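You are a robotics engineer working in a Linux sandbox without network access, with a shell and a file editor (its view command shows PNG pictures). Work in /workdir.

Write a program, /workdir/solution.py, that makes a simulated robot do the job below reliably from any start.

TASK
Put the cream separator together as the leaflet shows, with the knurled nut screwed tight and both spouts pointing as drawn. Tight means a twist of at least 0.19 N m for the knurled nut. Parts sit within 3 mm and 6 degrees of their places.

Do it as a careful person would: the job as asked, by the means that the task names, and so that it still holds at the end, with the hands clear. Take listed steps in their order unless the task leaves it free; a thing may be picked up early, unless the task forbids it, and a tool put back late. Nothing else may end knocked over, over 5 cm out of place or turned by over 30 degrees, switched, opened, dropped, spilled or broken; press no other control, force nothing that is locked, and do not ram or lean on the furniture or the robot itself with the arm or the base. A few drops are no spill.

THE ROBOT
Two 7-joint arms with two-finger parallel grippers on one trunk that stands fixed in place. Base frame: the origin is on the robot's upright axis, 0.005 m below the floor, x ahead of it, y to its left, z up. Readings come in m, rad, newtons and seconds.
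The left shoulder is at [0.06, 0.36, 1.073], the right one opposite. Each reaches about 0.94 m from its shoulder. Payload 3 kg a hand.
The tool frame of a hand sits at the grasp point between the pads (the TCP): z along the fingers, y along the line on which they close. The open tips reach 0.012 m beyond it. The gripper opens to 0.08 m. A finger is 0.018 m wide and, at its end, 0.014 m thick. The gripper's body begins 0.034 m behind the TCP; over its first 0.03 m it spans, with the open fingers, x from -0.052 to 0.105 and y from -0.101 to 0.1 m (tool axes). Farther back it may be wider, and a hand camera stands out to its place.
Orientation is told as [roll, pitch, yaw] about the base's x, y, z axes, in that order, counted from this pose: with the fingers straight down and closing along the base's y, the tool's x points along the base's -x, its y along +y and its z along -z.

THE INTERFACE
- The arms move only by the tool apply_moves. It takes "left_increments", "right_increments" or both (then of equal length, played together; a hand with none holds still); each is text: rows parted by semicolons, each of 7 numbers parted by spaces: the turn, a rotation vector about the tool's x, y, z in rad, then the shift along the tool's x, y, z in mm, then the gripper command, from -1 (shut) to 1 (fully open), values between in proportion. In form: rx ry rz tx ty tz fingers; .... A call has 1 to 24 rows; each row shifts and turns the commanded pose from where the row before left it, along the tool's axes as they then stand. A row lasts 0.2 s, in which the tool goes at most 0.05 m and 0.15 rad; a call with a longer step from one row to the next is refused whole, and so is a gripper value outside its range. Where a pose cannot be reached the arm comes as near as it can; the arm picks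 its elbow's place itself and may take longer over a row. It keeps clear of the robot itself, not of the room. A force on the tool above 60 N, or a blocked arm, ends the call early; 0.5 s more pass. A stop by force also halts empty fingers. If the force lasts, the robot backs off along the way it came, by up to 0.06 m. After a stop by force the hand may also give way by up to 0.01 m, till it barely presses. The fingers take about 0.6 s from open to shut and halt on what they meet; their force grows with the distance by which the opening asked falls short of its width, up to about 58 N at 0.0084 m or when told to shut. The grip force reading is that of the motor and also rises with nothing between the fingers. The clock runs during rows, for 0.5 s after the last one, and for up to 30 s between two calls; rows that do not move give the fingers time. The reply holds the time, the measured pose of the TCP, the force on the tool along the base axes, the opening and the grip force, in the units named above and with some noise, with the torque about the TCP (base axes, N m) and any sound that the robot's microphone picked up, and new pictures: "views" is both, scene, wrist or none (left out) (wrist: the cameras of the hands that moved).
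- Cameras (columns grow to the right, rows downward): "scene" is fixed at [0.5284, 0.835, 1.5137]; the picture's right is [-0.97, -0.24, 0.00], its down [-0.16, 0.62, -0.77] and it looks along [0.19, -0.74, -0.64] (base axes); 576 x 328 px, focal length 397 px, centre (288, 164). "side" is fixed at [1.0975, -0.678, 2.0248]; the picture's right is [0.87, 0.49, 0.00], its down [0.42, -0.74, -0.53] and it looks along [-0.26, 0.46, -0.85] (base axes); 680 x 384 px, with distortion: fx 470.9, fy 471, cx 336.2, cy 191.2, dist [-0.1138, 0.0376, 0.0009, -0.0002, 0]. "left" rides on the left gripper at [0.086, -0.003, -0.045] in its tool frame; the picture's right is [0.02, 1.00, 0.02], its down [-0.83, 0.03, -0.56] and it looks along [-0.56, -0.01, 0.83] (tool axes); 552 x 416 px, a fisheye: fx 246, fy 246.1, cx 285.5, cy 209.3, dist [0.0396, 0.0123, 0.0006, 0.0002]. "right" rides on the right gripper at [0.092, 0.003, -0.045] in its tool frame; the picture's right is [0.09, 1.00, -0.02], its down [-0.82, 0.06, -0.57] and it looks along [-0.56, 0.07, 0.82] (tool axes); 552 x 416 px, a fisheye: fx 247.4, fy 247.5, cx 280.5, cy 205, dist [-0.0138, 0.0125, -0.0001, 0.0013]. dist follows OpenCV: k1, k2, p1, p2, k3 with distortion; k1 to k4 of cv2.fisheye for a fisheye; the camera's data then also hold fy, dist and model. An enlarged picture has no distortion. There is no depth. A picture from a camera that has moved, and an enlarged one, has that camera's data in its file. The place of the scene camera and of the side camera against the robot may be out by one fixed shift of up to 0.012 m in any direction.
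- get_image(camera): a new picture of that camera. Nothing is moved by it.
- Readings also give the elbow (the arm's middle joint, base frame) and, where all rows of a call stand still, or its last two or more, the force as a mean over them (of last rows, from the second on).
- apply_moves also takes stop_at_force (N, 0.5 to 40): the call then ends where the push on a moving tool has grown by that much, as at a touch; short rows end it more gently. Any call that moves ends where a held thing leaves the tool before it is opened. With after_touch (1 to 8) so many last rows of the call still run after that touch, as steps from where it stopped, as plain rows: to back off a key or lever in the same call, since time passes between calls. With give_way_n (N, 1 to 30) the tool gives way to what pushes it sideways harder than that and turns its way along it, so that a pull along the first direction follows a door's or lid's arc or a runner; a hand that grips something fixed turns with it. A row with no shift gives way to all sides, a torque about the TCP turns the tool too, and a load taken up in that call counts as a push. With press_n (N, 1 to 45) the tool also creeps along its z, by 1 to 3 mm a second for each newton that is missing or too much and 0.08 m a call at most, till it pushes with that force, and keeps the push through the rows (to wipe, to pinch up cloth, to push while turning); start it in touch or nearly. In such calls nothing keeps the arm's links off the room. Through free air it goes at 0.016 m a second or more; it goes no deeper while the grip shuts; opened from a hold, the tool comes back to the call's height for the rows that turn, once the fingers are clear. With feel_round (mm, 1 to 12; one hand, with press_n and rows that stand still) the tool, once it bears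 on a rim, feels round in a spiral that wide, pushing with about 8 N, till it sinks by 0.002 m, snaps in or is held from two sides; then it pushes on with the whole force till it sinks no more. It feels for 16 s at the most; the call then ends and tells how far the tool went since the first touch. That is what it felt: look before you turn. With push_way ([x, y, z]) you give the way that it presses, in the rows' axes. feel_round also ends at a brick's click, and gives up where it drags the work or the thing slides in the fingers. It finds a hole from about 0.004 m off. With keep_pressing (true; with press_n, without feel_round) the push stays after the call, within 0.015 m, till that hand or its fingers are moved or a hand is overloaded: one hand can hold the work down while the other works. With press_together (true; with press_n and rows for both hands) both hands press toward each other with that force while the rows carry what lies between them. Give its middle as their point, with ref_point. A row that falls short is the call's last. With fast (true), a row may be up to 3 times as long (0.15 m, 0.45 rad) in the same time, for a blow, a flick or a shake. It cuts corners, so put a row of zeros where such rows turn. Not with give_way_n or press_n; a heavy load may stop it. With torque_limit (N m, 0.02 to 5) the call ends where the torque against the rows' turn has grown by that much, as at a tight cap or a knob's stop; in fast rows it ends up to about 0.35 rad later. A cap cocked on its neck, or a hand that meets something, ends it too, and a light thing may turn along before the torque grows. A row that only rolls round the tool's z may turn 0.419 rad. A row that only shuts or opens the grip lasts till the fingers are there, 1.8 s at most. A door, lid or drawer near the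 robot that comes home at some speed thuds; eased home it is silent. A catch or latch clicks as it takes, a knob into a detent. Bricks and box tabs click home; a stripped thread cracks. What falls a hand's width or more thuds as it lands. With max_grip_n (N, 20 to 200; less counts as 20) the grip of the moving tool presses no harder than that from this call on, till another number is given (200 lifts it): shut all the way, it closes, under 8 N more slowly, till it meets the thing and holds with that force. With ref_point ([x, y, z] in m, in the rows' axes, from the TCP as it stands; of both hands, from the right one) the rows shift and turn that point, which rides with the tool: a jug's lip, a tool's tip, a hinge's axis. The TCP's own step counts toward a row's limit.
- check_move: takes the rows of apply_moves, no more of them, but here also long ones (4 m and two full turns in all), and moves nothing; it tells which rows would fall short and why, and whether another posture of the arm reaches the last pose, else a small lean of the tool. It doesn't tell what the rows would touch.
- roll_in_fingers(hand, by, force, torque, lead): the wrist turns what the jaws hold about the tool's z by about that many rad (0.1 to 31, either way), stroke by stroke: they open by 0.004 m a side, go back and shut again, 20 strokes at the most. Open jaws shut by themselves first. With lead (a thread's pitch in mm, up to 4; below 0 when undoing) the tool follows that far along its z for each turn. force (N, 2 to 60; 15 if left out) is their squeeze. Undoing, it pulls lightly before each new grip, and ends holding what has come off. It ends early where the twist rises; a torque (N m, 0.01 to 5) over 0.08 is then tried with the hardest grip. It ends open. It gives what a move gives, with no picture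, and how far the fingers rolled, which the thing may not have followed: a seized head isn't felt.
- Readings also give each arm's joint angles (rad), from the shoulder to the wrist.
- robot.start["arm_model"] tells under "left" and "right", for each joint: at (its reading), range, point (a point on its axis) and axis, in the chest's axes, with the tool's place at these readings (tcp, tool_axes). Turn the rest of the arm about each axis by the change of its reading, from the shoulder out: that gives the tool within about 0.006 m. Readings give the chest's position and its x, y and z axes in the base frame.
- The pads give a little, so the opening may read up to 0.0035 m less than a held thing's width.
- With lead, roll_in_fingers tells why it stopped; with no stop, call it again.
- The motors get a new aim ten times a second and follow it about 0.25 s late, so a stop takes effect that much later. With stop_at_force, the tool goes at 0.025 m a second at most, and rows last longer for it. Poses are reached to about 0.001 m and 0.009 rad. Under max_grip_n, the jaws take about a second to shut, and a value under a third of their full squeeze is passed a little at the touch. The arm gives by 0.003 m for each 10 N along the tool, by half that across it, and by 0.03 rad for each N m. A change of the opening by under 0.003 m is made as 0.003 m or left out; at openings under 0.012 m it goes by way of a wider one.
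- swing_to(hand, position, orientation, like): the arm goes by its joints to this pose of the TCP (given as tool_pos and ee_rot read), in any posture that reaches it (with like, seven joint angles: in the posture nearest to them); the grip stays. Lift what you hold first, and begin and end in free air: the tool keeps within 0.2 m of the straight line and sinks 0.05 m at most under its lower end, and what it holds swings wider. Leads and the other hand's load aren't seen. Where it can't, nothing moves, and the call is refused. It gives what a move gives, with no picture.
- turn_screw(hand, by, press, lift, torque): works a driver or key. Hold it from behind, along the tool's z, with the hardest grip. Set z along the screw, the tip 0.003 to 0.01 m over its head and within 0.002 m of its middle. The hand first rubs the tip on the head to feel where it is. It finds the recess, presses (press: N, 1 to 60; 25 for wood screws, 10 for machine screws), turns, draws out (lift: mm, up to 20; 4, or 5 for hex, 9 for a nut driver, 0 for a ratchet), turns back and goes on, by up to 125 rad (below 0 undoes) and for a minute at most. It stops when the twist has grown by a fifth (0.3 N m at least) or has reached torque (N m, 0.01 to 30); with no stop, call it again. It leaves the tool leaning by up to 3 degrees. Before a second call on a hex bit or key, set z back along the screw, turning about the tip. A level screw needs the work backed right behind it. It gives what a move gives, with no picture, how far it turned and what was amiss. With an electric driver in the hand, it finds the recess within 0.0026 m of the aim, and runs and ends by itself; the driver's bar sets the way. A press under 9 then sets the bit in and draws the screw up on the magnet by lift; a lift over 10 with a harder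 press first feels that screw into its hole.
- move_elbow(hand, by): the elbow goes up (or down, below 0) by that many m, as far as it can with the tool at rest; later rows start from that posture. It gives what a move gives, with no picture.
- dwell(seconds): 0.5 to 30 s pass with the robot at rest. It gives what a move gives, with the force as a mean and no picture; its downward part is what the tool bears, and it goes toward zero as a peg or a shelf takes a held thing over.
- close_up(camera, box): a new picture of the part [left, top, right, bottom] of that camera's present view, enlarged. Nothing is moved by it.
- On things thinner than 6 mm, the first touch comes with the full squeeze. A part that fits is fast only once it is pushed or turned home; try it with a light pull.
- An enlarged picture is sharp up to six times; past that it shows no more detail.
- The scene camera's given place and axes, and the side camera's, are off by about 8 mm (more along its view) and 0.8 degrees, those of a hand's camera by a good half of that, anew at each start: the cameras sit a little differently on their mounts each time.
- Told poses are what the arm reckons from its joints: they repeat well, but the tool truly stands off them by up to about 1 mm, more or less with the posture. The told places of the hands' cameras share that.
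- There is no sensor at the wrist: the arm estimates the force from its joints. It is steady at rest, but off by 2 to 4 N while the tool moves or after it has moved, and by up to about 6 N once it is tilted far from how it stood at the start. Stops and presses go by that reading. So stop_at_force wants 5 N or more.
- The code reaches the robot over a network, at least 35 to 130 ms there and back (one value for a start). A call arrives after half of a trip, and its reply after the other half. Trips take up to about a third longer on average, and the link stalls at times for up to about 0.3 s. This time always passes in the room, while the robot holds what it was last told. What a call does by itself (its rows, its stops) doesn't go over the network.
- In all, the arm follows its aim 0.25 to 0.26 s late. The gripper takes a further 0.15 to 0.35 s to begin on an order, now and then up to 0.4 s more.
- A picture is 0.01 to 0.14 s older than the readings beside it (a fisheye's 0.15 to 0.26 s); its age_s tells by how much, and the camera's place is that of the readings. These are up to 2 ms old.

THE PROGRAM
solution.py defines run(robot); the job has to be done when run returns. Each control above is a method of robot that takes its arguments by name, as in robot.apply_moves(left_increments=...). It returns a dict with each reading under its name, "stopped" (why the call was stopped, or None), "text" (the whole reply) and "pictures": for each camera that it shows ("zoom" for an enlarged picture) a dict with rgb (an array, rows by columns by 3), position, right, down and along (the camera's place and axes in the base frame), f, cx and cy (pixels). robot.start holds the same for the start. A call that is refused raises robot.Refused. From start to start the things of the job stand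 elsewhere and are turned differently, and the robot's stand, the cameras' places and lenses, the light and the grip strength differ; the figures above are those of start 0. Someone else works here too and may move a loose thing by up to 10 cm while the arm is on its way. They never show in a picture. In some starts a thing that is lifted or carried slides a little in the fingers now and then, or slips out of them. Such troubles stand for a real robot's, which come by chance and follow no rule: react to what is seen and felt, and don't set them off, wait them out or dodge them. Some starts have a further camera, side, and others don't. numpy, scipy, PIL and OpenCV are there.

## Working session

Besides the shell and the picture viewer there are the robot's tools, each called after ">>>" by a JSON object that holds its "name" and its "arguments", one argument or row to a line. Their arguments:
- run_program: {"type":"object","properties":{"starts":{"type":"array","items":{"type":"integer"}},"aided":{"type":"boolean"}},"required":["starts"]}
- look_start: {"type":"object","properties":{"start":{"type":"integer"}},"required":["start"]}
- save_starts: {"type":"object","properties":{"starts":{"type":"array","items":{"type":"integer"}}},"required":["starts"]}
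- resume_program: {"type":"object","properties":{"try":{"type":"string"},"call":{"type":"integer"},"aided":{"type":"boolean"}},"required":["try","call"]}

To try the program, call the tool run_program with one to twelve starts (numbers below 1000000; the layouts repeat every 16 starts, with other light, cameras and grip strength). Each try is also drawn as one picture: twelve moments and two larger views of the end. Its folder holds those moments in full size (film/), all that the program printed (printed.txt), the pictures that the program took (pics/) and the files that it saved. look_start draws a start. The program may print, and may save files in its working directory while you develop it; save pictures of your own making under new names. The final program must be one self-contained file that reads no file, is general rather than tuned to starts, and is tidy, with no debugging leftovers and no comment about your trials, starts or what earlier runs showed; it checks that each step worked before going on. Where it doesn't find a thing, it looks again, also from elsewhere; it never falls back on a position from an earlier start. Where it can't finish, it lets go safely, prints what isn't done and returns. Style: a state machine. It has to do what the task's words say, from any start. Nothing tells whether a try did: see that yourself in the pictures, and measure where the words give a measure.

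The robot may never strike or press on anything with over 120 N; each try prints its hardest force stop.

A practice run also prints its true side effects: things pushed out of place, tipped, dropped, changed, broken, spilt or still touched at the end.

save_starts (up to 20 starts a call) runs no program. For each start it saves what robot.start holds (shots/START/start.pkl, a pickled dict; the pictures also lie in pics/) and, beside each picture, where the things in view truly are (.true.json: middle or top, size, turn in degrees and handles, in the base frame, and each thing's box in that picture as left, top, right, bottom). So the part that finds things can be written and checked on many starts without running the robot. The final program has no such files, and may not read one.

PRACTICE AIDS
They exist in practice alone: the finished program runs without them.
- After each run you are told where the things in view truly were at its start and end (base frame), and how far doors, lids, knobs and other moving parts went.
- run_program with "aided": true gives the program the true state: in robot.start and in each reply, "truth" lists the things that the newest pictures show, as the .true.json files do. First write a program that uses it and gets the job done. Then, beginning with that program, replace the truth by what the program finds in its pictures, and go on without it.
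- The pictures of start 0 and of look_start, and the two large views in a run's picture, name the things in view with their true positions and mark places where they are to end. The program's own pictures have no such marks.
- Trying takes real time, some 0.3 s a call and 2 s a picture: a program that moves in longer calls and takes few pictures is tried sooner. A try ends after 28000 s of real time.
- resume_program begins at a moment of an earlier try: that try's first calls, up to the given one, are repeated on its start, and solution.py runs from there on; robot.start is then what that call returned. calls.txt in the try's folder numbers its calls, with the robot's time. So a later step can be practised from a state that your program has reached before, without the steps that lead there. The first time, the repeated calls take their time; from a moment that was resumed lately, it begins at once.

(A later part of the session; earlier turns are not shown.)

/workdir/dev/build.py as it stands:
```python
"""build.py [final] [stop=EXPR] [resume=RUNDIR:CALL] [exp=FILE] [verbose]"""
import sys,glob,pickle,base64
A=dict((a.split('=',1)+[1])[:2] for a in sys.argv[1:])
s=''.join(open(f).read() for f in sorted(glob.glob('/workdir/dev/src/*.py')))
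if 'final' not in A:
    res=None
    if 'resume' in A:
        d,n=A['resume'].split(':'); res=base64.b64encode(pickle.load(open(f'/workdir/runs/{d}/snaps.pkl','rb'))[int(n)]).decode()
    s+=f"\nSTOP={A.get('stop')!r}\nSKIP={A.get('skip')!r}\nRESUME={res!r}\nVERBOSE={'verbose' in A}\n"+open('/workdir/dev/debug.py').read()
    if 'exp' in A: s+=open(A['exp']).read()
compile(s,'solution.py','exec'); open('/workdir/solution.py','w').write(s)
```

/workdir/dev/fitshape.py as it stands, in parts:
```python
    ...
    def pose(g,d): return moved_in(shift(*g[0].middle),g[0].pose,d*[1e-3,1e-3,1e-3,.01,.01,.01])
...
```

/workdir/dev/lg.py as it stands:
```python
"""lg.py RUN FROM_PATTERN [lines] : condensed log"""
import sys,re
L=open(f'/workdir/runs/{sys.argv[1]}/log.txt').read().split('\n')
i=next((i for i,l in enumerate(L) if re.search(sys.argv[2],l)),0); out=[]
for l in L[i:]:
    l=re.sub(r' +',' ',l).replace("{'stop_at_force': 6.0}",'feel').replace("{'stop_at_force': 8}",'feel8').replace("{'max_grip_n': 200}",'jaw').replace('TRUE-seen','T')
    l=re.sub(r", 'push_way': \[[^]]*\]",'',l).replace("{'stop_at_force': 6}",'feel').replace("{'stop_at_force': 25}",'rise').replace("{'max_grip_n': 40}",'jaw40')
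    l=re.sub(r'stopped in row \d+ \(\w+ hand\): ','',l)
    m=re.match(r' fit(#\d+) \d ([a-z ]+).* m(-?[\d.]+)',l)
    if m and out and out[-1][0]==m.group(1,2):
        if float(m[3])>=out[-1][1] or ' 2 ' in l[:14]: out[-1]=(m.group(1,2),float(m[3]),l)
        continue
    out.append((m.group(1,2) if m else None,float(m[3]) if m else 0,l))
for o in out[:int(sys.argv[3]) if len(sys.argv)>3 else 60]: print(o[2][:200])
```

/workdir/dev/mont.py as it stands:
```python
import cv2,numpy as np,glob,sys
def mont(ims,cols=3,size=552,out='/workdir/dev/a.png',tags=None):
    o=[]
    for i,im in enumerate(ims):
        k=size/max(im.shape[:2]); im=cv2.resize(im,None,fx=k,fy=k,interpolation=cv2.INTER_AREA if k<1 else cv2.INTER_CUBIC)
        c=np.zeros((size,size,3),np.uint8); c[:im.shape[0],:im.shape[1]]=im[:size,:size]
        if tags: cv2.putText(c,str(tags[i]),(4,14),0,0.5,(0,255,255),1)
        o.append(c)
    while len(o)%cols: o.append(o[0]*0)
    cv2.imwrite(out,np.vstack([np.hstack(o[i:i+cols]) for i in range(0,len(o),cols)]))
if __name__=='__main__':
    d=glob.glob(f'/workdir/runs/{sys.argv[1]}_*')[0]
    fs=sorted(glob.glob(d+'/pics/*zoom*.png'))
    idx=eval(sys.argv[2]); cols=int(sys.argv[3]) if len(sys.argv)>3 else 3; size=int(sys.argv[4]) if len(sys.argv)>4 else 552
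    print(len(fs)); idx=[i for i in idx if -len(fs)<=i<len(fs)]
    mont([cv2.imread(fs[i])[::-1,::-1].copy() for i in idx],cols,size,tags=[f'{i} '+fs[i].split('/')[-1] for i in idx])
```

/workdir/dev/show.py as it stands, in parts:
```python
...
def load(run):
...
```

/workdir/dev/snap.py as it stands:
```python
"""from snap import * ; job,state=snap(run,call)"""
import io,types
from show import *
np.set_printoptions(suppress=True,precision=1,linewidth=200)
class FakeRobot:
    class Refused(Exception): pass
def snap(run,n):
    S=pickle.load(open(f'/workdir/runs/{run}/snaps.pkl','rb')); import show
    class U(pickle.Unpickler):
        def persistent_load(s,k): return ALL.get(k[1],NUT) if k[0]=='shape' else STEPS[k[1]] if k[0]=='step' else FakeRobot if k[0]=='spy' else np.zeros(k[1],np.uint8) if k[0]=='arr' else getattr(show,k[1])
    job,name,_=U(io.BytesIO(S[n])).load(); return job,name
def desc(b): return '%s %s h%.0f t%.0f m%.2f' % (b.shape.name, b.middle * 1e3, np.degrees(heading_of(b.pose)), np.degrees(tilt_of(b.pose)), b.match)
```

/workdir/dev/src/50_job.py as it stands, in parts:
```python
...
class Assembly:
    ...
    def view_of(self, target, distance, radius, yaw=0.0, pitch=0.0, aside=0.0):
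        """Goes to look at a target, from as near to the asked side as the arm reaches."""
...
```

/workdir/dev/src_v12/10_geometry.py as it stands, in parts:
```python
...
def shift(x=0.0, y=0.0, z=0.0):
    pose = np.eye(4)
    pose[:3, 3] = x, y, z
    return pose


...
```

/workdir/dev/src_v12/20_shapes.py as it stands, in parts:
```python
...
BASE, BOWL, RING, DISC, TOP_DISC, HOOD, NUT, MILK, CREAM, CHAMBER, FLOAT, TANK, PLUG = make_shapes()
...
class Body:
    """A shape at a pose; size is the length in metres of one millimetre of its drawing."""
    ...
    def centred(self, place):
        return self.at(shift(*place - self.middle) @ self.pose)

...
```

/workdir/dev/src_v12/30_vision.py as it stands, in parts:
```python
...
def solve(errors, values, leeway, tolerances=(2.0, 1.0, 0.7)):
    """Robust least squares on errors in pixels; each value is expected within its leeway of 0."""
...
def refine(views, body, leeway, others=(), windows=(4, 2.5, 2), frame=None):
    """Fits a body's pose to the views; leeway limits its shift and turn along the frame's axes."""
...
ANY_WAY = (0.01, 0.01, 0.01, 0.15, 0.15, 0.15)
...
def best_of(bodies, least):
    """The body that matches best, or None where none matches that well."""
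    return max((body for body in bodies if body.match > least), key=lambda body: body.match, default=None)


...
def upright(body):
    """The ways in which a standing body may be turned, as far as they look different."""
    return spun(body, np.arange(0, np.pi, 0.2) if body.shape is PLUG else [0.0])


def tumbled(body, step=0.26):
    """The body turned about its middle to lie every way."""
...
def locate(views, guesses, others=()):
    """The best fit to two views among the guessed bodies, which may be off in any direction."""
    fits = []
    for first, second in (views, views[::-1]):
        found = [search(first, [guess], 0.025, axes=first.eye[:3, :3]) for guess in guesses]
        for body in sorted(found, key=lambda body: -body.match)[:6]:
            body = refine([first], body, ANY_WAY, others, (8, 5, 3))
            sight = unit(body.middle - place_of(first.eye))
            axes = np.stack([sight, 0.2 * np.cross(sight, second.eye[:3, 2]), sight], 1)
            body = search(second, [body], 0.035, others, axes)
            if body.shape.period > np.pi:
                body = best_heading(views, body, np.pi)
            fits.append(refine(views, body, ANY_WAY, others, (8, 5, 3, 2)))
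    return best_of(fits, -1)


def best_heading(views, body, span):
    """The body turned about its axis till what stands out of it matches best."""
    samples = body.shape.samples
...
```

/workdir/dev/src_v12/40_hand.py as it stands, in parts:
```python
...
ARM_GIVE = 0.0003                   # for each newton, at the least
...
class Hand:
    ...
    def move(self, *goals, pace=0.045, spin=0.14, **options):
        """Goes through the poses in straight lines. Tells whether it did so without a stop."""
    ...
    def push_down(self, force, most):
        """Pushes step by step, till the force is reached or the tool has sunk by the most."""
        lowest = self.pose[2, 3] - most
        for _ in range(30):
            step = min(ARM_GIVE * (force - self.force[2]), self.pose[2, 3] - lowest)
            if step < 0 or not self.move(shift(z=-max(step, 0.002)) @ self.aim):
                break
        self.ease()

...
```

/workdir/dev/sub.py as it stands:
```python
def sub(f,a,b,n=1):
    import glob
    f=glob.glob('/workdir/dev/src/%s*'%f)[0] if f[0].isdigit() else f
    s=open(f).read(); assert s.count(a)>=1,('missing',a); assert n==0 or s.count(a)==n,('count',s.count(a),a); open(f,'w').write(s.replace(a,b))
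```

>>> {"name": "run_program", "arguments": {
  "starts": [92,93,94,95,96,97,98,99]
}}

```text
start 92: the program ran to its end; ended at 962 s after 467 calls; force stops 0; side effects: none; picture: runs/093_start92/film.png
truly, at the start (base frame, m): bowl bottom middle [0.851, -0.149, 0.784], turned -83.0 degrees; rubber ring middle [0.616, -0.334, 0.768]; cone disc middle [0.555, -0.259, 0.774], turned 54.0 degrees; cone disc middle [0.547, -0.33, 0.774], turned 54.0 degrees; cone disc middle [0.538, -0.401, 0.774], turned -100.0 degrees; cone disc middle [0.529, -0.472, 0.774], turned -2.0 degrees; top disc middle [0.624, -0.267, 0.78], turned 25.0 degrees; bowl hood middle [0.716, 0.102, 0.772], turned -88.0 degrees; milk spout middle [0.676, 0.25, 0.773], turned -110.0 degrees; cream spout middle [0.781, -0.347, 0.766], turned 88.0 degrees; float chamber middle [0.85, 0.004, 0.77], turned -91.0 degrees; float middle [0.575, -0.064, 0.763], turned -133.0 degrees; milk tank middle [0.858, 0.293, 0.786], turned -82.0 degrees; tap plug middle [0.601, -0.46, 0.797], turned -125.0 degrees; knurled nut middle [0.61, -0.406, 0.764], turned 54.0 degrees; drying board middle [0.576, -0.369, 0.766], turned -97.0 degrees
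truly, at the end (base frame, m): bowl bottom middle [0.708, -0.089, 0.852], turned -105.0 degrees; cone disc middle [0.708, -0.089, 0.835], turned 42.0 degrees; cone disc middle [0.708, -0.089, 0.84], turned 55.0 degrees; cone disc middle [0.708, -0.089, 0.844], turned -95.0 degrees; cone disc middle [0.708, -0.089, 0.848], turned 21.0 degrees; top disc middle [0.708, -0.089, 0.859], turned 21.0 degrees; bowl hood middle [0.708, -0.089, 0.852], turned -105.0 degrees; milk spout middle [0.696, -0.059, 0.836], turned 112.0 degrees; cream spout middle [0.688, -0.115, 0.872], turned -128.0 degrees; float chamber middle [0.708, -0.089, 0.906], turned -100.0 degrees; float middle [0.707, -0.09, 0.911], turned -139.0 degrees; milk tank middle [0.707, -0.089, 0.959], turned -108.0 degrees; tap plug middle [0.708, -0.089, 0.965], turned -98.0 degrees; knurled nut middle [0.708, -0.089, 0.882], turned -118.0 degrees
carry: the right arm didn't get there (stopped in row 9 (right hand): the held thing left the tool; the commanded pose is now the measured one)
done 15, real 1679 s

start 93: the program ran to its end; ended at 1017 s after 515 calls; force stops 0; side effects: none; picture: runs/093_start93/film.png
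truly, at the start (base frame, m): bowl bottom middle [0.832, -0.195, 0.784], turned -113.0 degrees; rubber ring middle [0.643, -0.306, 0.767]; cone disc middle [0.589, -0.217, 0.774], turned 134.0 degrees; cone disc middle [0.573, -0.291, 0.774], turned -57.0 degrees; cone disc middle [0.557, -0.364, 0.774], turned -20.0 degrees; cone disc middle [0.542, -0.438, 0.774], turned 21.0 degrees; top disc middle [0.66, -0.232, 0.78], turned 90.0 degrees; bowl hood middle [0.581, -0.034, 0.772], turned -114.0 degrees; milk spout middle [0.677, 0.244, 0.773], turned -108.0 degrees; cream spout middle [0.847, -0.361, 0.765], turned 99.0 degrees; float chamber middle [0.826, 0.019, 0.77], turned -72.0 degrees; float middle [0.675, 0.011, 0.762], turned -101.0 degrees; milk tank middle [0.883, 0.248, 0.786], turned -95.0 degrees; tap plug middle [0.597, -0.439, 0.798], turned -40.0 degrees; knurled nut middle [0.612, -0.362, 0.763], turned -90.0 degrees; drying board middle [0.601, -0.335, 0.765], turned -102.0 degrees
truly, at the end (base frame, m): bowl bottom middle [0.706, -0.087, 0.856], turned -107.0 degrees; rubber ring middle [0.704, -0.088, 0.829]; cone disc middle [0.706, -0.088, 0.838], turned 139.0 degrees; cone disc middle [0.706, -0.088, 0.842], turned -41.0 degrees; cone disc middle [0.706, -0.088, 0.846], turned -11.0 degrees; cone disc middle [0.706, -0.088, 0.851], turned 49.0 degrees; top disc middle [0.706, -0.088, 0.862], turned 79.0 degrees; bowl hood middle [0.706, -0.088, 0.855], turned -127.0 degrees; milk spout middle [0.692, -0.056, 0.839], turned 115.0 degrees; cream spout middle [0.685, -0.114, 0.878], turned -126.0 degrees; float chamber middle [0.705, -0.088, 0.913], turned -82.0 degrees; float middle [0.706, -0.087, 0.918], turned -119.0 degrees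; milk tank middle [0.704, -0.088, 0.969], turned -124.0 degrees; tap plug middle [0.705, -0.087, 0.975], turned -100.0 degrees; knurled nut middle [0.706, -0.087, 0.888], turned -133.0 degrees
approach: the milk spout is no longer where it was
take: the cream spout didn't come up with the hand
done 15, real 1675 s

start 94: the program ran to its end; ended at 865 s after 452 calls; force stops 0; side effects: none; picture: runs/093_start94/film.png
truly, at the start (base frame, m): bowl bottom middle [0.584, -0.136, 0.772], turned -142.0 degrees; rubber ring middle [0.621, -0.382, 0.755]; cone disc middle [0.563, -0.295, 0.762], turned -126.0 degrees; cone disc middle [0.551, -0.369, 0.762], turned 32.0 degrees; cone disc middle [0.54, -0.444, 0.762], turned -80.0 degrees; cone disc middle [0.528, -0.518, 0.762], turned 141.0 degrees; top disc middle [0.635, -0.306, 0.769], turned 31.0 degrees; bowl hood middle [0.8, -0.329, 0.76], turned -111.0 degrees; milk spout middle [0.645, 0.164, 0.761], turned -100.0 degrees; cream spout middle [0.806, -0.485, 0.753], turned 110.0 degrees; float chamber middle [0.808, 0.004, 0.758], turned -70.0 degrees; float middle [0.603, 0.002, 0.75], turned -121.0 degrees; milk tank middle [0.837, 0.159, 0.774], turned -124.0 degrees; tap plug middle [0.599, -0.529, 0.786], turned -161.0 degrees; knurled nut middle [0.62, -0.448, 0.751], turned -67.0 degrees; drying board middle [0.581, -0.412, 0.753], turned -99.0 degrees
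truly, at the end (base frame, m): bowl bottom middle [0.703, -0.159, 0.844], turned -170.0 degrees; rubber ring middle [0.703, -0.161, 0.817]; cone disc middle [0.704, -0.159, 0.826], turned -139.0 degrees; cone disc middle [0.704, -0.159, 0.83], turned 41.0 degrees; cone disc middle [0.703, -0.159, 0.835], turned -65.0 degrees; cone disc middle [0.704, -0.159, 0.84], turned 154.0 degrees; top disc middle [0.704, -0.159, 0.851], turned 34.0 degrees; bowl hood middle [0.704, -0.16, 0.845], turned -109.0 degrees; milk spout middle [0.692, -0.127, 0.827], turned 108.0 degrees; cream spout middle [0.681, -0.186, 0.865], turned -131.0 degrees; float chamber middle [0.703, -0.16, 0.9], turned -83.0 degrees; float middle [0.703, -0.16, 0.906], turned -133.0 degrees; milk tank middle [0.702, -0.16, 0.957], turned -153.0 degrees; tap plug middle [0.702, -0.16, 0.963], turned -103.0 degrees; knurled nut middle [0.703, -0.159, 0.876], turned 77.0 degrees
done 15, real 1412 s

start 95: the program ran to its end; ended at 873 s after 440 calls; force stops 0; side effects: none; picture: runs/093_start95/film.png
truly, at the start (base frame, m): bowl bottom middle [0.834, -0.003, 0.784], turned -87.0 degrees; rubber ring middle [0.683, -0.204, 0.767]; cone disc middle [0.601, -0.135, 0.774], turned -98.0 degrees; cone disc middle [0.61, -0.211, 0.774], turned -60.0 degrees; cone disc middle [0.62, -0.288, 0.774], turned 31.0 degrees; cone disc middle [0.63, -0.365, 0.774], turned 73.0 degrees; top disc middle [0.674, -0.125, 0.781], turned -129.0 degrees; bowl hood middle [0.576, 0.04, 0.772], turned -101.0 degrees; milk spout middle [0.849, -0.265, 0.773], turned 68.0 degrees; cream spout middle [0.573, 0.367, 0.765], turned -95.0 degrees; float chamber middle [0.754, 0.222,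 0.77], turned -68.0 degrees; float middle [0.608, 0.214, 0.762], turned -79.0 degrees; milk tank middle [0.746, 0.396, 0.786], turned -94.0 degrees; tap plug middle [0.719, -0.334, 0.799], turned -175.0 degrees; knurled nut middle [0.686, -0.268, 0.763], turned -35.0 degrees; drying board middle [0.652, -0.245, 0.765], turned -83.0 degrees
truly, at the end (base frame, m): bowl bottom middle [0.707, 0.054, 0.859], turned -94.0 degrees; rubber ring middle [0.708, 0.053, 0.83]; cone disc middle [0.707, 0.054, 0.839], turned -110.0 degrees; cone disc middle [0.707, 0.054, 0.844], turned -50.0 degrees; cone disc middle [0.707, 0.054, 0.848], turned 39.0 degrees; cone disc middle [0.707, 0.054, 0.853], turned 99.0 degrees; top disc middle [0.707, 0.054, 0.864], turned -141.0 degrees; bowl hood middle [0.707, 0.054, 0.857], turned -129.0 degrees; milk spout middle [0.689, 0.084, 0.841], turned 123.0 degrees; cream spout middle [0.694, 0.023, 0.88], turned -115.0 degrees; float chamber middle [0.708, 0.054, 0.916], turned -76.0 degrees; float middle [0.708, 0.054, 0.921], turned -86.0 degrees; milk tank middle [0.707, 0.053, 0.974], turned -114.0 degrees; tap plug middle [0.707, 0.054, 0.98], turned -84.0 degrees; knurled nut middle [0.707, 0.054, 0.891], turned 100.0 degrees
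done 15, real 3161 s

start 96: the program ran to its end; ended at 1617 s after 703 calls; force stops 0; side effects: none; picture: runs/093_start96/film.png
truly, at the start (base frame, m): bowl bottom middle [0.596, 0.048, 0.782], turned -91.0 degrees; rubber ring middle [0.678, -0.29, 0.766]; cone disc middle [0.615, -0.208, 0.772], turned -163.0 degrees; cone disc middle [0.607, -0.282, 0.772], turned -16.0 degrees; cone disc middle [0.599, -0.356, 0.772], turned -140.0 degrees; cone disc middle [0.591, -0.431, 0.772], turned -45.0 degrees; top disc middle [0.686, -0.216, 0.778], turned -99.0 degrees; bowl hood middle [0.84, -0.152, 0.77], turned -92.0 degrees; milk spout middle [0.634, 0.315, 0.771], turned -94.0 degrees; cream spout middle [0.887, -0.293, 0.763], turned 75.0 degrees; float chamber middle [0.856, 0.062, 0.768], turned -142.0 degrees; float middle [0.578, 0.174, 0.76], turned -109.0 degrees; milk tank middle [0.849, 0.413, 0.784], turned -86.0 degrees; tap plug middle [0.648, -0.453, 0.796], turned -130.0 degrees; knurled nut middle [0.677, -0.378, 0.761], turned 103.0 degrees; drying board middle [0.639, -0.323, 0.763], turned -96.0 degrees
truly, at the end (base frame, m): bowl bottom middle [0.725, -0.003, 0.854], turned -99.0 degrees; rubber ring middle [0.724, -0.003, 0.827]; cone disc middle [0.725, -0.003, 0.835], turned -154.0 degrees; cone disc middle [0.725, -0.003, 0.839], turned 26.0 degrees; cone disc middle [0.725, -0.003, 0.844], turned -124.0 degrees; cone disc middle [0.725, -0.003, 0.848], turned -34.0 degrees; top disc middle [0.725, -0.003, 0.859], turned -94.0 degrees; bowl hood middle [0.725, -0.003, 0.854], turned -83.0 degrees; milk spout middle [0.709, 0.027, 0.837], turned 119.0 degrees; cream spout middle [0.709,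 -0.031, 0.875], turned -120.0 degrees; float chamber middle [0.725, -0.002, 0.909], turned -142.0 degrees; float middle [0.725, -0.002, 0.914], turned -112.0 degrees; milk tank middle [0.724, -0.002, 0.965], turned -118.0 degrees; tap plug middle [0.724, -0.002, 0.971], turned -92.0 degrees; knurled nut middle [0.725, -0.003, 0.885], turned -40.0 degrees
take: the rubber ring didn't come up with the hand
carry: the right arm didn't get there (stopped in row 7 (right hand): the held thing left the tool; the commanded pose is now the measured one)
look_for: the tap plug wasn't found
look_for: the tap plug wasn't found
done 15, real 2435 s

start 97: the program ran to its end; ended at 892 s after 466 calls; force stops 0; side effects: none; picture: runs/093_start97/film.png
truly, at the start (base frame, m): bowl bottom middle [0.602, 0.013, 0.787], turned -122.0 degrees; rubber ring middle [0.695, -0.195, 0.77]; cone disc middle [0.608, -0.133, 0.777], turned 74.0 degrees; cone disc middle [0.622, -0.211, 0.777], turned -114.0 degrees; cone disc middle [0.636, -0.288, 0.777], turned -59.0 degrees; cone disc middle [0.65, -0.366, 0.777], turned 59.0 degrees; top disc middle [0.682, -0.12, 0.783], turned -108.0 degrees; bowl hood middle [0.892, -0.083, 0.775], turned -118.0 degrees; milk spout middle [0.838, 0.407, 0.776], turned -124.0 degrees; cream spout middle [0.884, -0.233, 0.767], turned 90.0 degrees; float chamber middle [0.851, 0.121, 0.772], turned -118.0 degrees; float middle [0.613, 0.094, 0.764], turned -50.0 degrees; milk tank middle [0.653, 0.322, 0.789], turned -128.0 degrees; tap plug middle [0.724, -0.352, 0.802], turned 161.0 degrees; knurled nut middle [0.691, -0.289, 0.765], turned 69.0 degrees; drying board middle [0.666, -0.243, 0.768], turned -80.0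 degrees
truly, at the end (base frame, m): bowl bottom middle [0.745, 0.018, 0.863], turned -100.0 degrees; rubber ring middle [0.745, 0.018, 0.834]; cone disc middle [0.745, 0.018, 0.843], turned 87.0 degrees; cone disc middle [0.745, 0.018, 0.848], turned -93.0 degrees; cone disc middle [0.745, 0.018, 0.852], turned -33.0 degrees; cone disc middle [0.745, 0.018, 0.857], turned 87.0 degrees; top disc middle [0.745, 0.018, 0.868], turned -93.0 degrees; bowl hood middle [0.744, 0.018, 0.862], turned -120.0 degrees; milk spout middle [0.729, 0.049, 0.845], turned 117.0 degrees; cream spout middle [0.726, -0.013, 0.885], turned -122.0 degrees; float chamber middle [0.746, 0.017, 0.922], turned -134.0 degrees; float middle [0.746, 0.018, 0.927], turned -50.0 degrees; milk tank middle [0.745, 0.017, 0.98], turned -145.0 degrees; tap plug middle [0.745, 0.018, 0.987], turned -93.0 degrees; knurled nut middle [0.745, 0.018, 0.896], turned -110.0 degrees
approach: the bowl hood is no longer where it was
carry: the left arm didn't get there (stopped in row 11 (left hand): the held thing left the tool; the commanded pose is now the measured one)
done 15, real 1480 s

start 98: the program ran to its end; ended at 1092 s after 565 calls; force stops 0; side effects: none; picture: runs/093_start98/film.png
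truly, at the start (base frame, m): bowl bottom middle [0.832, -0.001, 0.786], turned -68.0 degrees; rubber ring middle [0.701, -0.127, 0.768]; cone disc middle [0.603, -0.076, 0.775], turned -106.0 degrees; cone disc middle [0.628, -0.152, 0.775], turned -73.0 degrees; cone disc middle [0.652, -0.229, 0.775], turned 9.0 degrees; cone disc middle [0.677, -0.305, 0.775], turned 77.0 degrees; top disc middle [0.677, -0.052, 0.782], turned 56.0 degrees; bowl hood middle [0.575, 0.141, 0.773], turned -101.0 degrees; milk spout middle [0.726, 0.514, 0.774], turned -84.0 degrees; cream spout middle [0.896, -0.234, 0.765], turned 132.0 degrees; float chamber middle [0.799, 0.225, 0.771], turned -120.0 degrees; float middle [0.663, 0.212, 0.762], turned -92.0 degrees; milk tank middle [0.573, 0.399, 0.788], turned -77.0 degrees; tap plug middle [0.746, -0.259, 0.801], turned 52.0 degrees; knurled nut middle [0.719, -0.214, 0.763], turned -35.0 degrees; drying board middle [0.677, -0.179, 0.766], turned -72.0 degrees
truly, at the end (base frame, m): bowl bottom middle [0.713, 0.1, 0.863], turned -29.0 degrees; rubber ring middle [0.711, 0.1, 0.833]; cone disc middle [0.712, 0.1, 0.843], turned -91.0 degrees; cone disc middle [0.712, 0.1, 0.848], turned -61.0 degrees; cone disc middle [0.713, 0.1, 0.853], turned 37.0 degrees; cone disc middle [0.712, 0.1, 0.858], turned 101.0 degrees; top disc middle [0.712, 0.1, 0.87], turned 42.0 degrees; bowl hood middle [0.712, 0.1, 0.863], turned -126.0 degrees; milk spout middle [0.69, 0.128, 0.845], turned 129.0 degrees; cream spout middle [0.701, 0.065, 0.885], turned -110.0 degrees; float chamber middle [0.713, 0.099, 0.923], turned -126.0 degrees; float middle [0.712, 0.098, 0.928], turned -143.0 degrees; milk tank middle [0.712, 0.099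, 0.983], turned -96.0 degrees; tap plug middle [0.712, 0.099, 0.989], turned 100.0 degrees; knurled nut middle [0.713, 0.1, 0.897], turned 143.0 degrees
done 15, real 1735 s

start 99: the program ran to its end; ended at 880 s after 433 calls; force stops 1, the hardest at 60 N; side effects: none; picture: runs/093_start99/film.png
truly, at the start (base frame, m): bowl bottom middle [0.808, -0.12, 0.783], turned -103.0 degrees; rubber ring middle [0.656, -0.249, 0.768]; cone disc middle [0.596, -0.171, 0.773], turned 55.0 degrees; cone disc middle [0.587, -0.242, 0.773], turned -154.0 degrees; cone disc middle [0.577, -0.313, 0.773], turned -177.0 degrees; cone disc middle [0.567, -0.384, 0.773], turned 41.0 degrees; top disc middle [0.664, -0.18, 0.78], turned -149.0 degrees; bowl hood middle [0.677, 0.063, 0.771], turned -52.0 degrees; milk spout middle [0.624, 0.255, 0.772], turned -74.0 degrees; cream spout middle [0.818, -0.274, 0.765], turned 73.0 degrees; float chamber middle [0.804, 0.166, 0.77], turned -70.0 degrees; float middle [0.583, 0.092, 0.762], turned -98.0 degrees; milk tank middle [0.82, 0.363, 0.785], turned -99.0 degrees; tap plug middle [0.649, -0.378, 0.796], turned -48.0 degrees; knurled nut middle [0.666, -0.307, 0.763], turned -131.0 degrees; drying board middle [0.616, -0.282, 0.765], turned -98.0 degrees
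truly, at the end (base frame, m): bowl bottom middle [0.725, -0.048, 0.852], turned -102.0 degrees; rubber ring middle [0.726, -0.049, 0.826]; cone disc middle [0.725, -0.048, 0.834], turned 63.0 degrees; cone disc middle [0.725, -0.048, 0.838], turned -147.0 degrees; cone disc middle [0.725, -0.048, 0.842], turned -177.0 degrees; cone disc middle [0.725, -0.048, 0.846], turned 63.0 degrees; top disc middle [0.725, -0.048, 0.857], turned -147.0 degrees; bowl hood middle [0.725, -0.047, 0.852], turned -58.0 degrees; milk spout middle [0.71, -0.019, 0.835], turned 118.0 degrees; cream spout middle [0.708, -0.075, 0.872], turned -123.0 degrees; float chamber middle [0.725, -0.048, 0.905], turned -86.0 degrees; float middle [0.725, -0.048, 0.91], turned -102.0 degrees; milk tank middle [0.724, -0.048, 0.958], turned -132.0 degrees; tap plug middle [0.725, -0.048, 0.964], turned -92.0 degrees; knurled nut middle [0.725, -0.048, 0.882], turned 27.0 degrees
done 15, real 1380 s
```

```bash
cd /workdir/dev; for s in 92 93 94 95 96 97 98 99; do f=../runs/093_start$s/log.txt; echo $s $(grep heading $f | head -1) $(grep drawn $f) $(tail -12 $f | grep "fit#" | sed 's/.*\(tap plug\|milk spout\|cream spout\).*\] h/\1 /') ; done; python3 lg.py 093_start93 'line_up tap plug' 12; python3 lg.py 093_start99 'press_home' 4; grep "^@\|PRINT" ../runs/093_start98/log.txt | awk '{print $4}' | uniq -c | awk '{printf "%s ",$2}' | sed 's/choose approach take carry line_up lower let_go check/./g'; echo; python3 lg.py 093_start96 'take tap plug' 60 | cut -c1-150
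```

```text
92 heading -8.1 drawn [ 120. -120. 90.] tap plug 81.8 t0.5 m0.78 milk spout 111.8 t0.0 m0.78 cream spout -128.2 t0.0 m0.70
93 heading -7.0 drawn [ 120.1 -120. 90. ] cream spout -122.7 t0.0 m0.71 tap plug 80.2 t0.8 m0.78 cream spout -126.3 t0.0 m0.75
94 heading -11.8 drawn [ 120.1 -120. 90. ] tap plug 76.9 t1.1 m0.76 milk spout 108.1 t0.0 m0.56 cream spout -131.2 t0.0 m0.57
95 heading 5.3 drawn [ 120. -120.1 90. ] tap plug 95.9 t1.0 m0.76 milk spout 123.4 t0.0 m0.64 cream spout -115.4 t0.0 m0.57
96 heading -1.5 drawn [ 120. -120. 90.] tap plug 88.1 t0.2 m0.82 milk spout 118.9 t0.0 m0.69 cream spout -120.1 t0.0 m0.68
97 heading -2.0 drawn [ 120.2 -119.7 90. ] tap plug -92.8 t0.2 m0.80 milk spout 117.3 t0.0 m0.72 cream spout -122.0 t0.0 m0.77
98 heading 9.3 drawn [ 120.1 -119.9 90. ] tap plug 100.0 t0.2 m0.77 cream spout -109.3 t0.0 m0.64
99 heading -2.4 drawn [ 120. -120. 90.] tap plug 87.9 t0.7 m0.79 milk spout 118.3 t0.0 m0.69 cream spout -123.0 t0.0 m0.82
@472 t946 r1548/327MB line_up tap plug right
 fit#473 1 tap plug [ 704.6 -85.6 1033.3] h83.1 t0.9 m0.73 
 fit#474 1 milk tank [705.8 -87.9 930.3] h-22.0 t0.0 m0.60 
 in hand: shift [-1.4 1.5 1. ] turn [-1.4 -0.6 -0. ]
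@474 t946 r1552/327MB lower tap plug right
 #478 feel [ 706.1 -89.5 1035.2] F [-0.4, 1.4, -0.1] Tz 0.04 o 0.0115 35.8 
@478 t954 r1561/327MB press_home tap plug right
@493 t966 r1614/327MB let_go tap plug right
 #494 jaw [ 704.3 -87.6 1011.2] F [1.0, -0.2, -0.7] Tz -0.01 o 0.0245 0.0 
 #495 rise [ 703.6 -86.5 1058.1] F [0.2, 0.9, -1.2] Tz -0.25 o 0.0245 0.0 
@495 t970 r1621/327MB check tap plug right
 fit#497 1 tap plug [704.8 -87.4 934. ] h83.0 t0.3 m0.81 
@414 t849 r1317/325MB press_home tap plug right
 #416 {} [726.6 -46.6 999.1] F [0.5, 0.1, -0.2] Tz -0.15 o 0.0105 54.0 the force on the tool passed its limit at 60 N (the readings are from after the stop); the commanded pose is now the measured one
@424 t858 r1353/325MB let_go tap plug right
 #425 jaw [724.1 -48.3 998.9] F [0.7, -1.8, 0.7] Tz -0.2 o 0.0234 0.1 
find_base measure_base read_leaflet measure_base survey map_board choose approach take carry line_up lower find_flats let_go check choose approach take carry lay_ring check . . . . . . choose approach take carry line_up lower let_go screw check choose approach take carry set_down . . . . . . choose approach take carry line_up lower press_home let_go check choose approach take turn_plug press_home let_go check review turn_spout check choose approach take turn_plug press_home let_go check review finish 
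@392 t776 r1344/327MB take tap plug right
 #397 feel8 [ 648.4 -452.2 831.5] F [-0.2, -0.9, -0.2] Tz 0.14 o 0.0281 0.0 
 #398 jaw [ 648.4 -452.2 831.6] F [0.5, -0.5, 0.4] Tz 0.12 o 0.0111 56.5 
 #399 rise [ 648.4 -452.5 861.8] F [0.5, -0.8, -0.6] Tz 0.06 o 0.0109 56.2 
@399 t785 r1352/327MB carry tap plug right
 #400 {} [ 672.1 -314.2 862.3] F [0.5, -1.7, 0.0] Tz 0.17 o 0.0 42.1 the held thing left the tool; the commanded pose is now the measured one
PRINT carry: the right arm didn't get there (the held thing left the tool; the commanded pose is now the measured one)
@400 t787 r1355/327MB recover tap plug right
 #402 rise [ 672.1 -314.3 942.6] F [1.1, -1.7, -0.7] Tz 0.01 o 0.0281 0.1 
@402 t792 r1359/327MB look_for tap plug right
 locate#410 193 first 0.00 tap plug [ 668.3 -352. 762.1] h161.8 t88.5 m0.25 
 locate#414 193 first 0.00 tap plug [ 689. -293.6 725.3] h-101.3 t44.3 m0.26 
 locate#418 193 first 0.00 tap plug [ 640.6 -321.5 706.2] h-80.1 t32.2 m0.21 
 locate#422 193 first 0.00 tap plug [ 740.2 -218.6 727.5] h-80.2 t44.3 m0.19 
 locate#426 193 first 0.00 tap plug [ 582. -246.4 753.8] h172.1 t94.0 m0.22 
 locate#432 193 first 0.00 tap plug [ 719.4 -317.6 703.5] h-109.6 t30.1 m0.27 
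 locate#436 193 first 0.00 tap plug [ 703.7 -218.8 758.2] h-59.1 t44.9 m0.17 
 locate#440 193 first 0.00 tap plug [ 570.8 -467.2 740.9] h84.9 t86.7 m0.21 
 locate#448 193 first 0.00 tap plug [ 687.7 -475.7 752.6] h174.5 t87.4 m0.23 
PRINT look_for: the tap plug wasn't found
 tap plug [ 672.1 -313.9 785.6] h61.5 t0.3 m0.66 
@475 t1004 r1629/329MB recover tap plug left
 #477 rise [ 752. 418.2 1100.7] F [-0.8, -0.5, 0.0] Tz 0.06 o 0.0796 0.1 
@477 t1007 r1631/329MB look_for tap plug left
 locate#486 193 first 0.00 tap plug [ 676.4 -316.8 806.4] h83.9 t151.4 m0.28 
 locate#490 193 first 0.00 tap plug [ 680.8 -288.9 726.9] h-96.1 t43.8 m0.24 
 #492 swing_to {'hand': 'right', 'position': [0.42, -0.52, 1.17], 'orientation': [0.0, 0.0, 0.0], 'like': [-0.4, -0.5, 0.0, 2.3, 0.0, 1.3, -0.4]} [ 42
 locate#496 193 first 0.00 tap plug [ 625.4 -327.3 709.5] h-53.3 t30.7 m0.19 
 locate#500 193 first 0.00 tap plug [ 661.8 -159.6 746.3] h52.1 t60.2 m0.16 
 locate#504 193 first 0.00 tap plug [ 583.4 -179.4 760.2] h81.5 t85.4 m0.18 
 locate#510 193 first 0.00 tap plug [ 667.3 -348.3 768.5] h145.4 t113.7 m0.26 
 locate#514 193 first 0.00 tap plug [ 687.6 -231.6 705. ] h-2.5 t27.5 m0.19 
 locate#518 193 first 0.00 tap plug [ 638.2 -386.3 709.2] h-60.0 t42.6 m0.20 
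PRINT look_for: the tap plug wasn't found
 tap plug [ 672.1 -313.9 785.6] h61.5 t0.3 m0.66 
@549 t1234 r1907/329MB recover tap plug left
 #551 rise [ 767.1 372.1 1101.6] F [-0.4, 0.3, -0.8] Tz -0.07 o 0.0796 0.1 
@551 t1237 r1909/329MB survey tap plug left
 locate#572 1 first 0.36 tap plug [ 578.6 -439.3 761.8] h174.0 t0.1 m0.14 
 locate#576 1 first 0.36 tap plug [ 555.2 -444.4 749.5] h173.9 t1.9 m0.12 
 locate#580 1 first 0.36 tap plug [ 641.3 -389.7 774.7] h69.1 t0.9 m0.12 
@580 t1300 r1987/330MB choose tap plug right
@580 t1300 r1987/330MB look_for tap plug right
 locate#588 193 first 0.00 tap plug [ 677.6 -346.2 740.2] h171.6 t62.0 m0.31 
 locate#592 193 first 0.00 tap plug [ 574.9 -292.7 756.6] h86.7 t149.3 m0.19 
 locate#596 193 first 0.00 tap plug [ 615.5 -361.8 759.2] h-57.4 t45.2 m0.20 
 locate#600 193 first 0.00 tap plug [ 706.2 -224.1 760. ] h-98.1 t41.9 m0.22 
 locate#604 193 first 0.00 tap plug [ 628.3 -172.4 721. ] h-4.7 t29.8 m0.17 
 locate#610 193 first 0.00 tap plug [ 670.9 -353.4 761.7] h163.1 t88.4 m0.38 
 locate#614 193 first 0.00 tap plug [ 693. -215.9 773.4] h82.2 t136.3 m0.17 
 locate#618 193 first 0.00 tap plug [ 693.8 -444.3 729.5] h-100.0 t46.4 m0.18 
 #627 swing_to {'hand': 'left', 'position': [0.42, 0.52, 1.17], 'orientation': [0.0, 0.0, 0.0], 'like': [-0.4, -0.5, 0.0, 2.3, 0.0, 1.3, -0.4]} [ 420.
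 tap plug [ 670.9 -353.4 761.7] h163.1 t88.4 m0.38 
@651 t1523 r2279/330MB choose tap plug left
 grip tap plug right yaw 73 lean 0.05 reach 0.165 room 0.001
@651 t1523 r2279/330MB approach tap plug left
 fit#654 1 tap plug [ 670.2 -352.7 763.2] h163.6 t88.4 m0.26 
 fit#656 2 tap plug [ 670.4 -353. 763.9] h164.0 t88.4 m0.25 
@656 t1535 r2292/330MB take tap plug right
 #660 feel8 [ 682.5 -313.1 775.3] F [0.2, -1.2, -0.5] Tz 0.3 o 0.0255 0.1 touch
```

```bash
cd /workdir/dev; python3 lg.py 093_start93 'check milk spout' 300 | grep "fit#.*spout\|fit#.*tap plug\|turn_\|review" | cut -c1-150; echo; python3 lg.py 093_start98 'check milk spout' 300 | grep "fit#.*spout\|fit#.*tap plug\|turn_\|review\|in hand" | cut -c1-150; python3 show.py 093_start96 "[408,410,608,610,654,656]" 3 400
```

```text
 fit#348 1 milk spout [705.8 -88. 814.9] h113.4 t0.2 m0.66 
 fit#352 1 cream spout [ 852.1 -394.7 747.5] h98.6 t0.0 m0.82 
 fit#354 2 cream spout [ 852.2 -394.7 747.3] h98.5 t0.0 m0.79 
 fit#372 1 cream spout [ 852.6 -396.3 747.3] h96.2 t0.0 m0.81 
 fit#374 2 cream spout [ 852.6 -396.3 747.3] h96.2 t0.0 m0.79 
 fit#383 1 cream spout [705.9 -86.2 919.5] h-129.2 t1.4 m0.64 
 fit#383 1 milk spout [705.7 -88.2 813.8] h113.4 t0.0 m0.58 
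 fit#390 1 cream spout [705.7 -88.3 860.3] h-125.9 t0.2 m0.82 
 fit#403 1 cream spout [706. -88.8 859.8] h-127.0 t0.0 m0.80 
 fit#465 1 tap plug [ 596.6 -438.3 756.9] h140.4 t0.0 m0.73 
 fit#467 2 tap plug [ 596.8 -438.5 757.3] h140.2 t0.0 m0.67 
 fit#473 1 tap plug [ 704.6 -85.6 1033.3] h83.1 t0.9 m0.73 
 fit#497 1 tap plug [704.8 -87.4 934. ] h83.0 t0.3 m0.81 
@497 t971 r1624/327MB review right
 fit#499 1 milk spout [705.5 -86.1 813.8] h114.9 t0.0 m0.76 
@499 t977 r1630/327MB review right
 fit#504 1 cream spout [704.9 -86.6 859.8] h-122.7 t0.0 m0.71 
@504 t995 r1645/327MB turn_spout right
 fit#512 1 tap plug [704.1 -87.5 933.9] h80.2 t0.8 m0.78 
@512 t1009 r1667/327MB review right
 fit#514 1 cream spout [704.4 -87.2 859.8] h-126.3 t0.0 m0.75 
@514 t1012 r1671/327MB review right

 fit#337 1 milk spout [713.2 99.6 817.9] h130.6 t0.1 m0.80 
 fit#340 1 cream spout [ 919.6 -261.5 746.1] h131.8 t0.0 m0.81 
 fit#342 2 cream spout [ 919.6 -261.5 746.1] h131.8 t0.0 m0.79 
 fit#348 1 cream spout [711.1 101. 930.1] h-140.2 t2.7 m0.73 
 fit#348 1 milk spout [713.1 99. 816.8] h129.2 t0.0 m0.73 
 in hand: shift [-0.3 -1.4 -2. ] turn [ 2.7 0.5 -0.7]
 fit#354 1 cream spout [712.8 99.3 866.5] h-140.1 t0.2 m0.81 
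 fit#356 2 cream spout [712.6 99.2 866.5] h-140.0 t0.2 m0.76 
 fit#358 1 cream spout [712.9 98.9 866.4] h-140.1 t0.1 m0.80 
 fit#360 1 cream spout [712.9 99.3 866.9] h-140.0 t0.1 m0.73 
 fit#362 2 cream spout [712.9 99.5 866.6] h-140.0 t0.1 m0.70 
 fit#369 1 cream spout [712.7 101.1 929.9] h-108.7 t1.2 m0.73 
 fit#369 1 milk spout [713.4 99.9 816.8] h129.5 t0.0 m0.51 
 in hand: shift [-2.3 -0.5 -0.7] turn [ 1.3 -0.1 -2. ]
 fit#375 1 cream spout [713.9 99.2 866.5] h-110.5 t0.1 m0.79 
 fit#388 1 cream spout [713.8 100.1 865.9] h-110.6 t0.0 m0.75 
 in hand: shift [-1.4 0.3 -0.4] turn [ 0.2 -0.1 -3.2]
 in hand: shift [ 0.1 0.1 -1.3] turn [ 0.5 -0.4 -2.6]
 in hand: shift [ 2.5 -1.4 -0.4] turn [ 0.5 0.2 -0.8]
 fit#439 1 tap plug [ 746.1 -259.7 756.8] h51.7 t0.0 m0.66 
 fit#441 2 tap plug [ 746. -259.7 756.8] h51.4 t0.0 m0.58 
 fit#450 1 tap plug [ 713.9 99.3 1053.2] h68.7 t0.2 m0.74 
 in hand: shift [-0.5 0. 0.2] turn [0.2 0.1 0.5]
 fit#473 1 tap plug [711.1 97.6 945.8] h69.9 t0.6 m0.80 
 fit#475 2 tap plug [712.1 98.7 945.5] h70.0 t0.4 m0.45 
 fit#477 1 tap plug [711. 97.4 945.2] h69.7 t0.9 m0.80 
 fit#481 1 tap plug [710.9 98.8 947.3] h69.4 t0.6 m0.73 
 fit#483 2 tap plug [711.2 97.7 945.3] h69.7 t0.6 m0.57 
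@489 t975 r1518/344MB turn_plug tap plug left
 fit#507 1 tap plug [711.3 100.2 946.4] h99.4 t0.4 m0.75 
 fit#509 2 tap plug [710.8 99.7 945.3] h69.8 t1.5 m0.32 
@509 t996 r1580/344MB review left
 fit#511 1 milk spout [712.7 99.6 816.8] h131.9 t0.0 m0.77 
@511 t999 r1584/344MB review left
 fit#513 1 cream spout [712.7 99.9 865.9] h-103.7 t0.0 m0.73 
@513 t1004 r1589/344MB turn_spout left
 fit#524 1 tap plug [709.5 99.7 945.5] h93.8 t0.7 m0.80 
 fit#526 2 tap plug [713.6 99.3 944.9] h68.9 t1.0 m0.25 
 fit#528 1 tap plug [709.6 99.7 945.1] h93.6 t0.7 m0.80 
 fit#532 1 tap plug [709.2 100.3 946.7] h93.8 t0.6 m0.74 
 fit#534 2 tap plug [709.3 100.2 946.3] h94.0 t0.6 m0.72 
@538 t1058 r1651/344MB turn_plug tap plug left
 fit#561 1 tap plug [712.2 99.4 946.8] h100.0 t0.2 m0.77 
@561 t1078 r1724/344MB review left
 fit#563 1 cream spout [713.7 99. 865.9] h-109.3 t0.0 m0.64 
@563 t1084 r1729/344MB review left
```

View /workdir/dev/a.png

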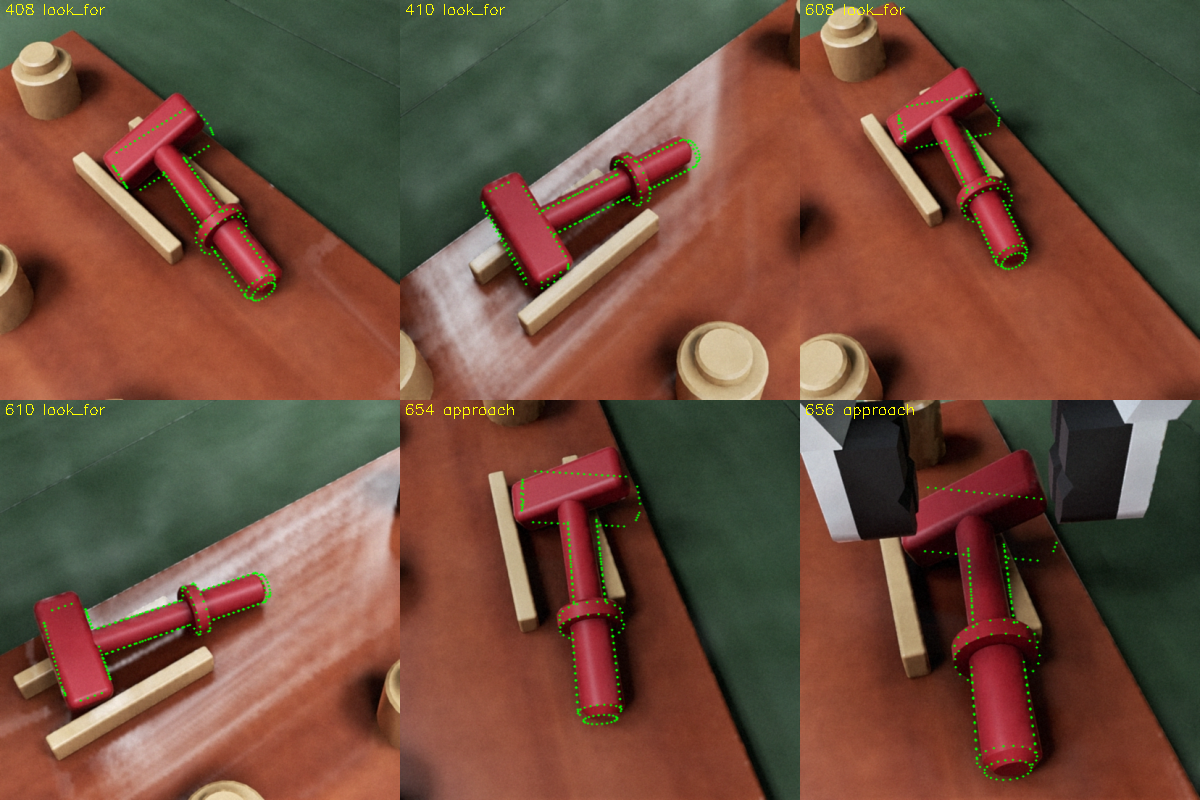

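```bash
cd /workdir/dev; python3 - <<'EOF'
from sub import sub
sub('30','''            fits.append(refine(views, body, ANY_WAY, others, (8, 5, 3, 2)))
    return best_of(fits, -1)
''','''            fits.append(refine(views, body, ANY_WAY, others, (8, 5, 3, 2)))
    if guesses[0].shape is PLUG:                            # its handle may lie propped on something
        fits += [refine(views, guess, ANY_WAY, others, (12, 8, 5, 3, 2))
                 for body in sorted(fits, key=lambda body: -body.match)[:3] for guess in upright(body)]
    return best_of(fits, -1)
''')
sub('40','''            step = min(ARM_GIVE * (force - self.force[2]), self.pose[2, 3] - lowest)''','''            step = min(0.7 * ARM_GIVE * (force - self.force[2]), self.pose[2, 3] - lowest)''')
EOF
python3 - <<'EOF'
from snap import *
import time,re
V={r['n']:r for r in load('093_start96')}
for a,b in((408,410),(484,486),(508,510),(586,588),(608,610),(412,414)):
    try: vs=[view_of(V[a]),view_of(V[b])]
    except KeyError: continue
    t0=time.time()
    # target = intersection of the optical axes
    A=sum(np.eye(3)-np.outer(v.eye[:3,2],v.eye[:3,2]) for v in vs); c=np.linalg.solve(A,sum((np.eye(3)-np.outer(v.eye[:3,2],v.eye[:3,2]))@v.eye[:3,3] for v in vs))
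    g=Body(PLUG,shift(),V[a]['size']).centred(c)
    s=locate(vs,tumbled(g)); print(a,c*1e3,desc(s),round(time.time()-t0))
EOF
python3 - <<'EOF'
import pickle,numpy as np
J=pickle.load(open('/workdir/runs/093_start99/joints.pkl','rb'))
print([(j[0],*np.round(np.array([j[-4],j[-1]])*1e3,1).tolist()) for j in J if 412<j[0]<425])
EOF
```

```text
408 [ 681.8 -307.8  766.3] tap plug [ 680.9 -312.4  766.3] h-17 t84 m0.50 9
484 [ 680.9 -307.7  766.5] tap plug [ 680.6 -312.4  766.5] h-14 t82 m0.59 8
508 [ 680.1 -329.   765.2] tap plug [ 682.4 -314.   763.7] h162 t90 m0.40 8
586 [ 680.8 -310.6  766.1] tap plug [ 680.9 -312.3  766. ] h-16 t82 m0.58 8
608 [ 678.2 -331.5  766.5] tap plug [ 683.1 -312.9  763.4] h-20 t88 m0.43 8
412 [ 605.4 -279.5  767.1] tap plug [ 658.3 -279.3  759.3] h-99 t44 m0.27 8
[(413, 1168.7, 1072.6), (414, 1168.8, 1021.4), (415, 1168.9, 1006.8), (416, 1168.8, 999.1), (417, 1168.8, 998.8), (418, 1168.8, 999.0), (419, 1168.7, 999.0), (420, 1168.8, 999.1), (421, 1168.8, 999.1), (422, 1168.8, 998.9), (423, 1168.7, 998.8), (424, 1168.8, 998.9)]
```

```bash
cd /workdir/dev; python3 - <<'EOF'
from sub import sub
sub('40','''not self.move(shift(z=-max(step, 0.002)) @ self.aim):''','''not self.move(shift(z=-max(step, 0.002)) @ self.aim, pace=0.003):''')
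sub('50','''hand.move(shift(z=-0.024) @ hand.aim, pace=0.013) ''','''hand.move(shift(z=-0.022) @ hand.aim, pace=0.012) ''')
EOF
python3 build.py
```

```text
(no output)
```

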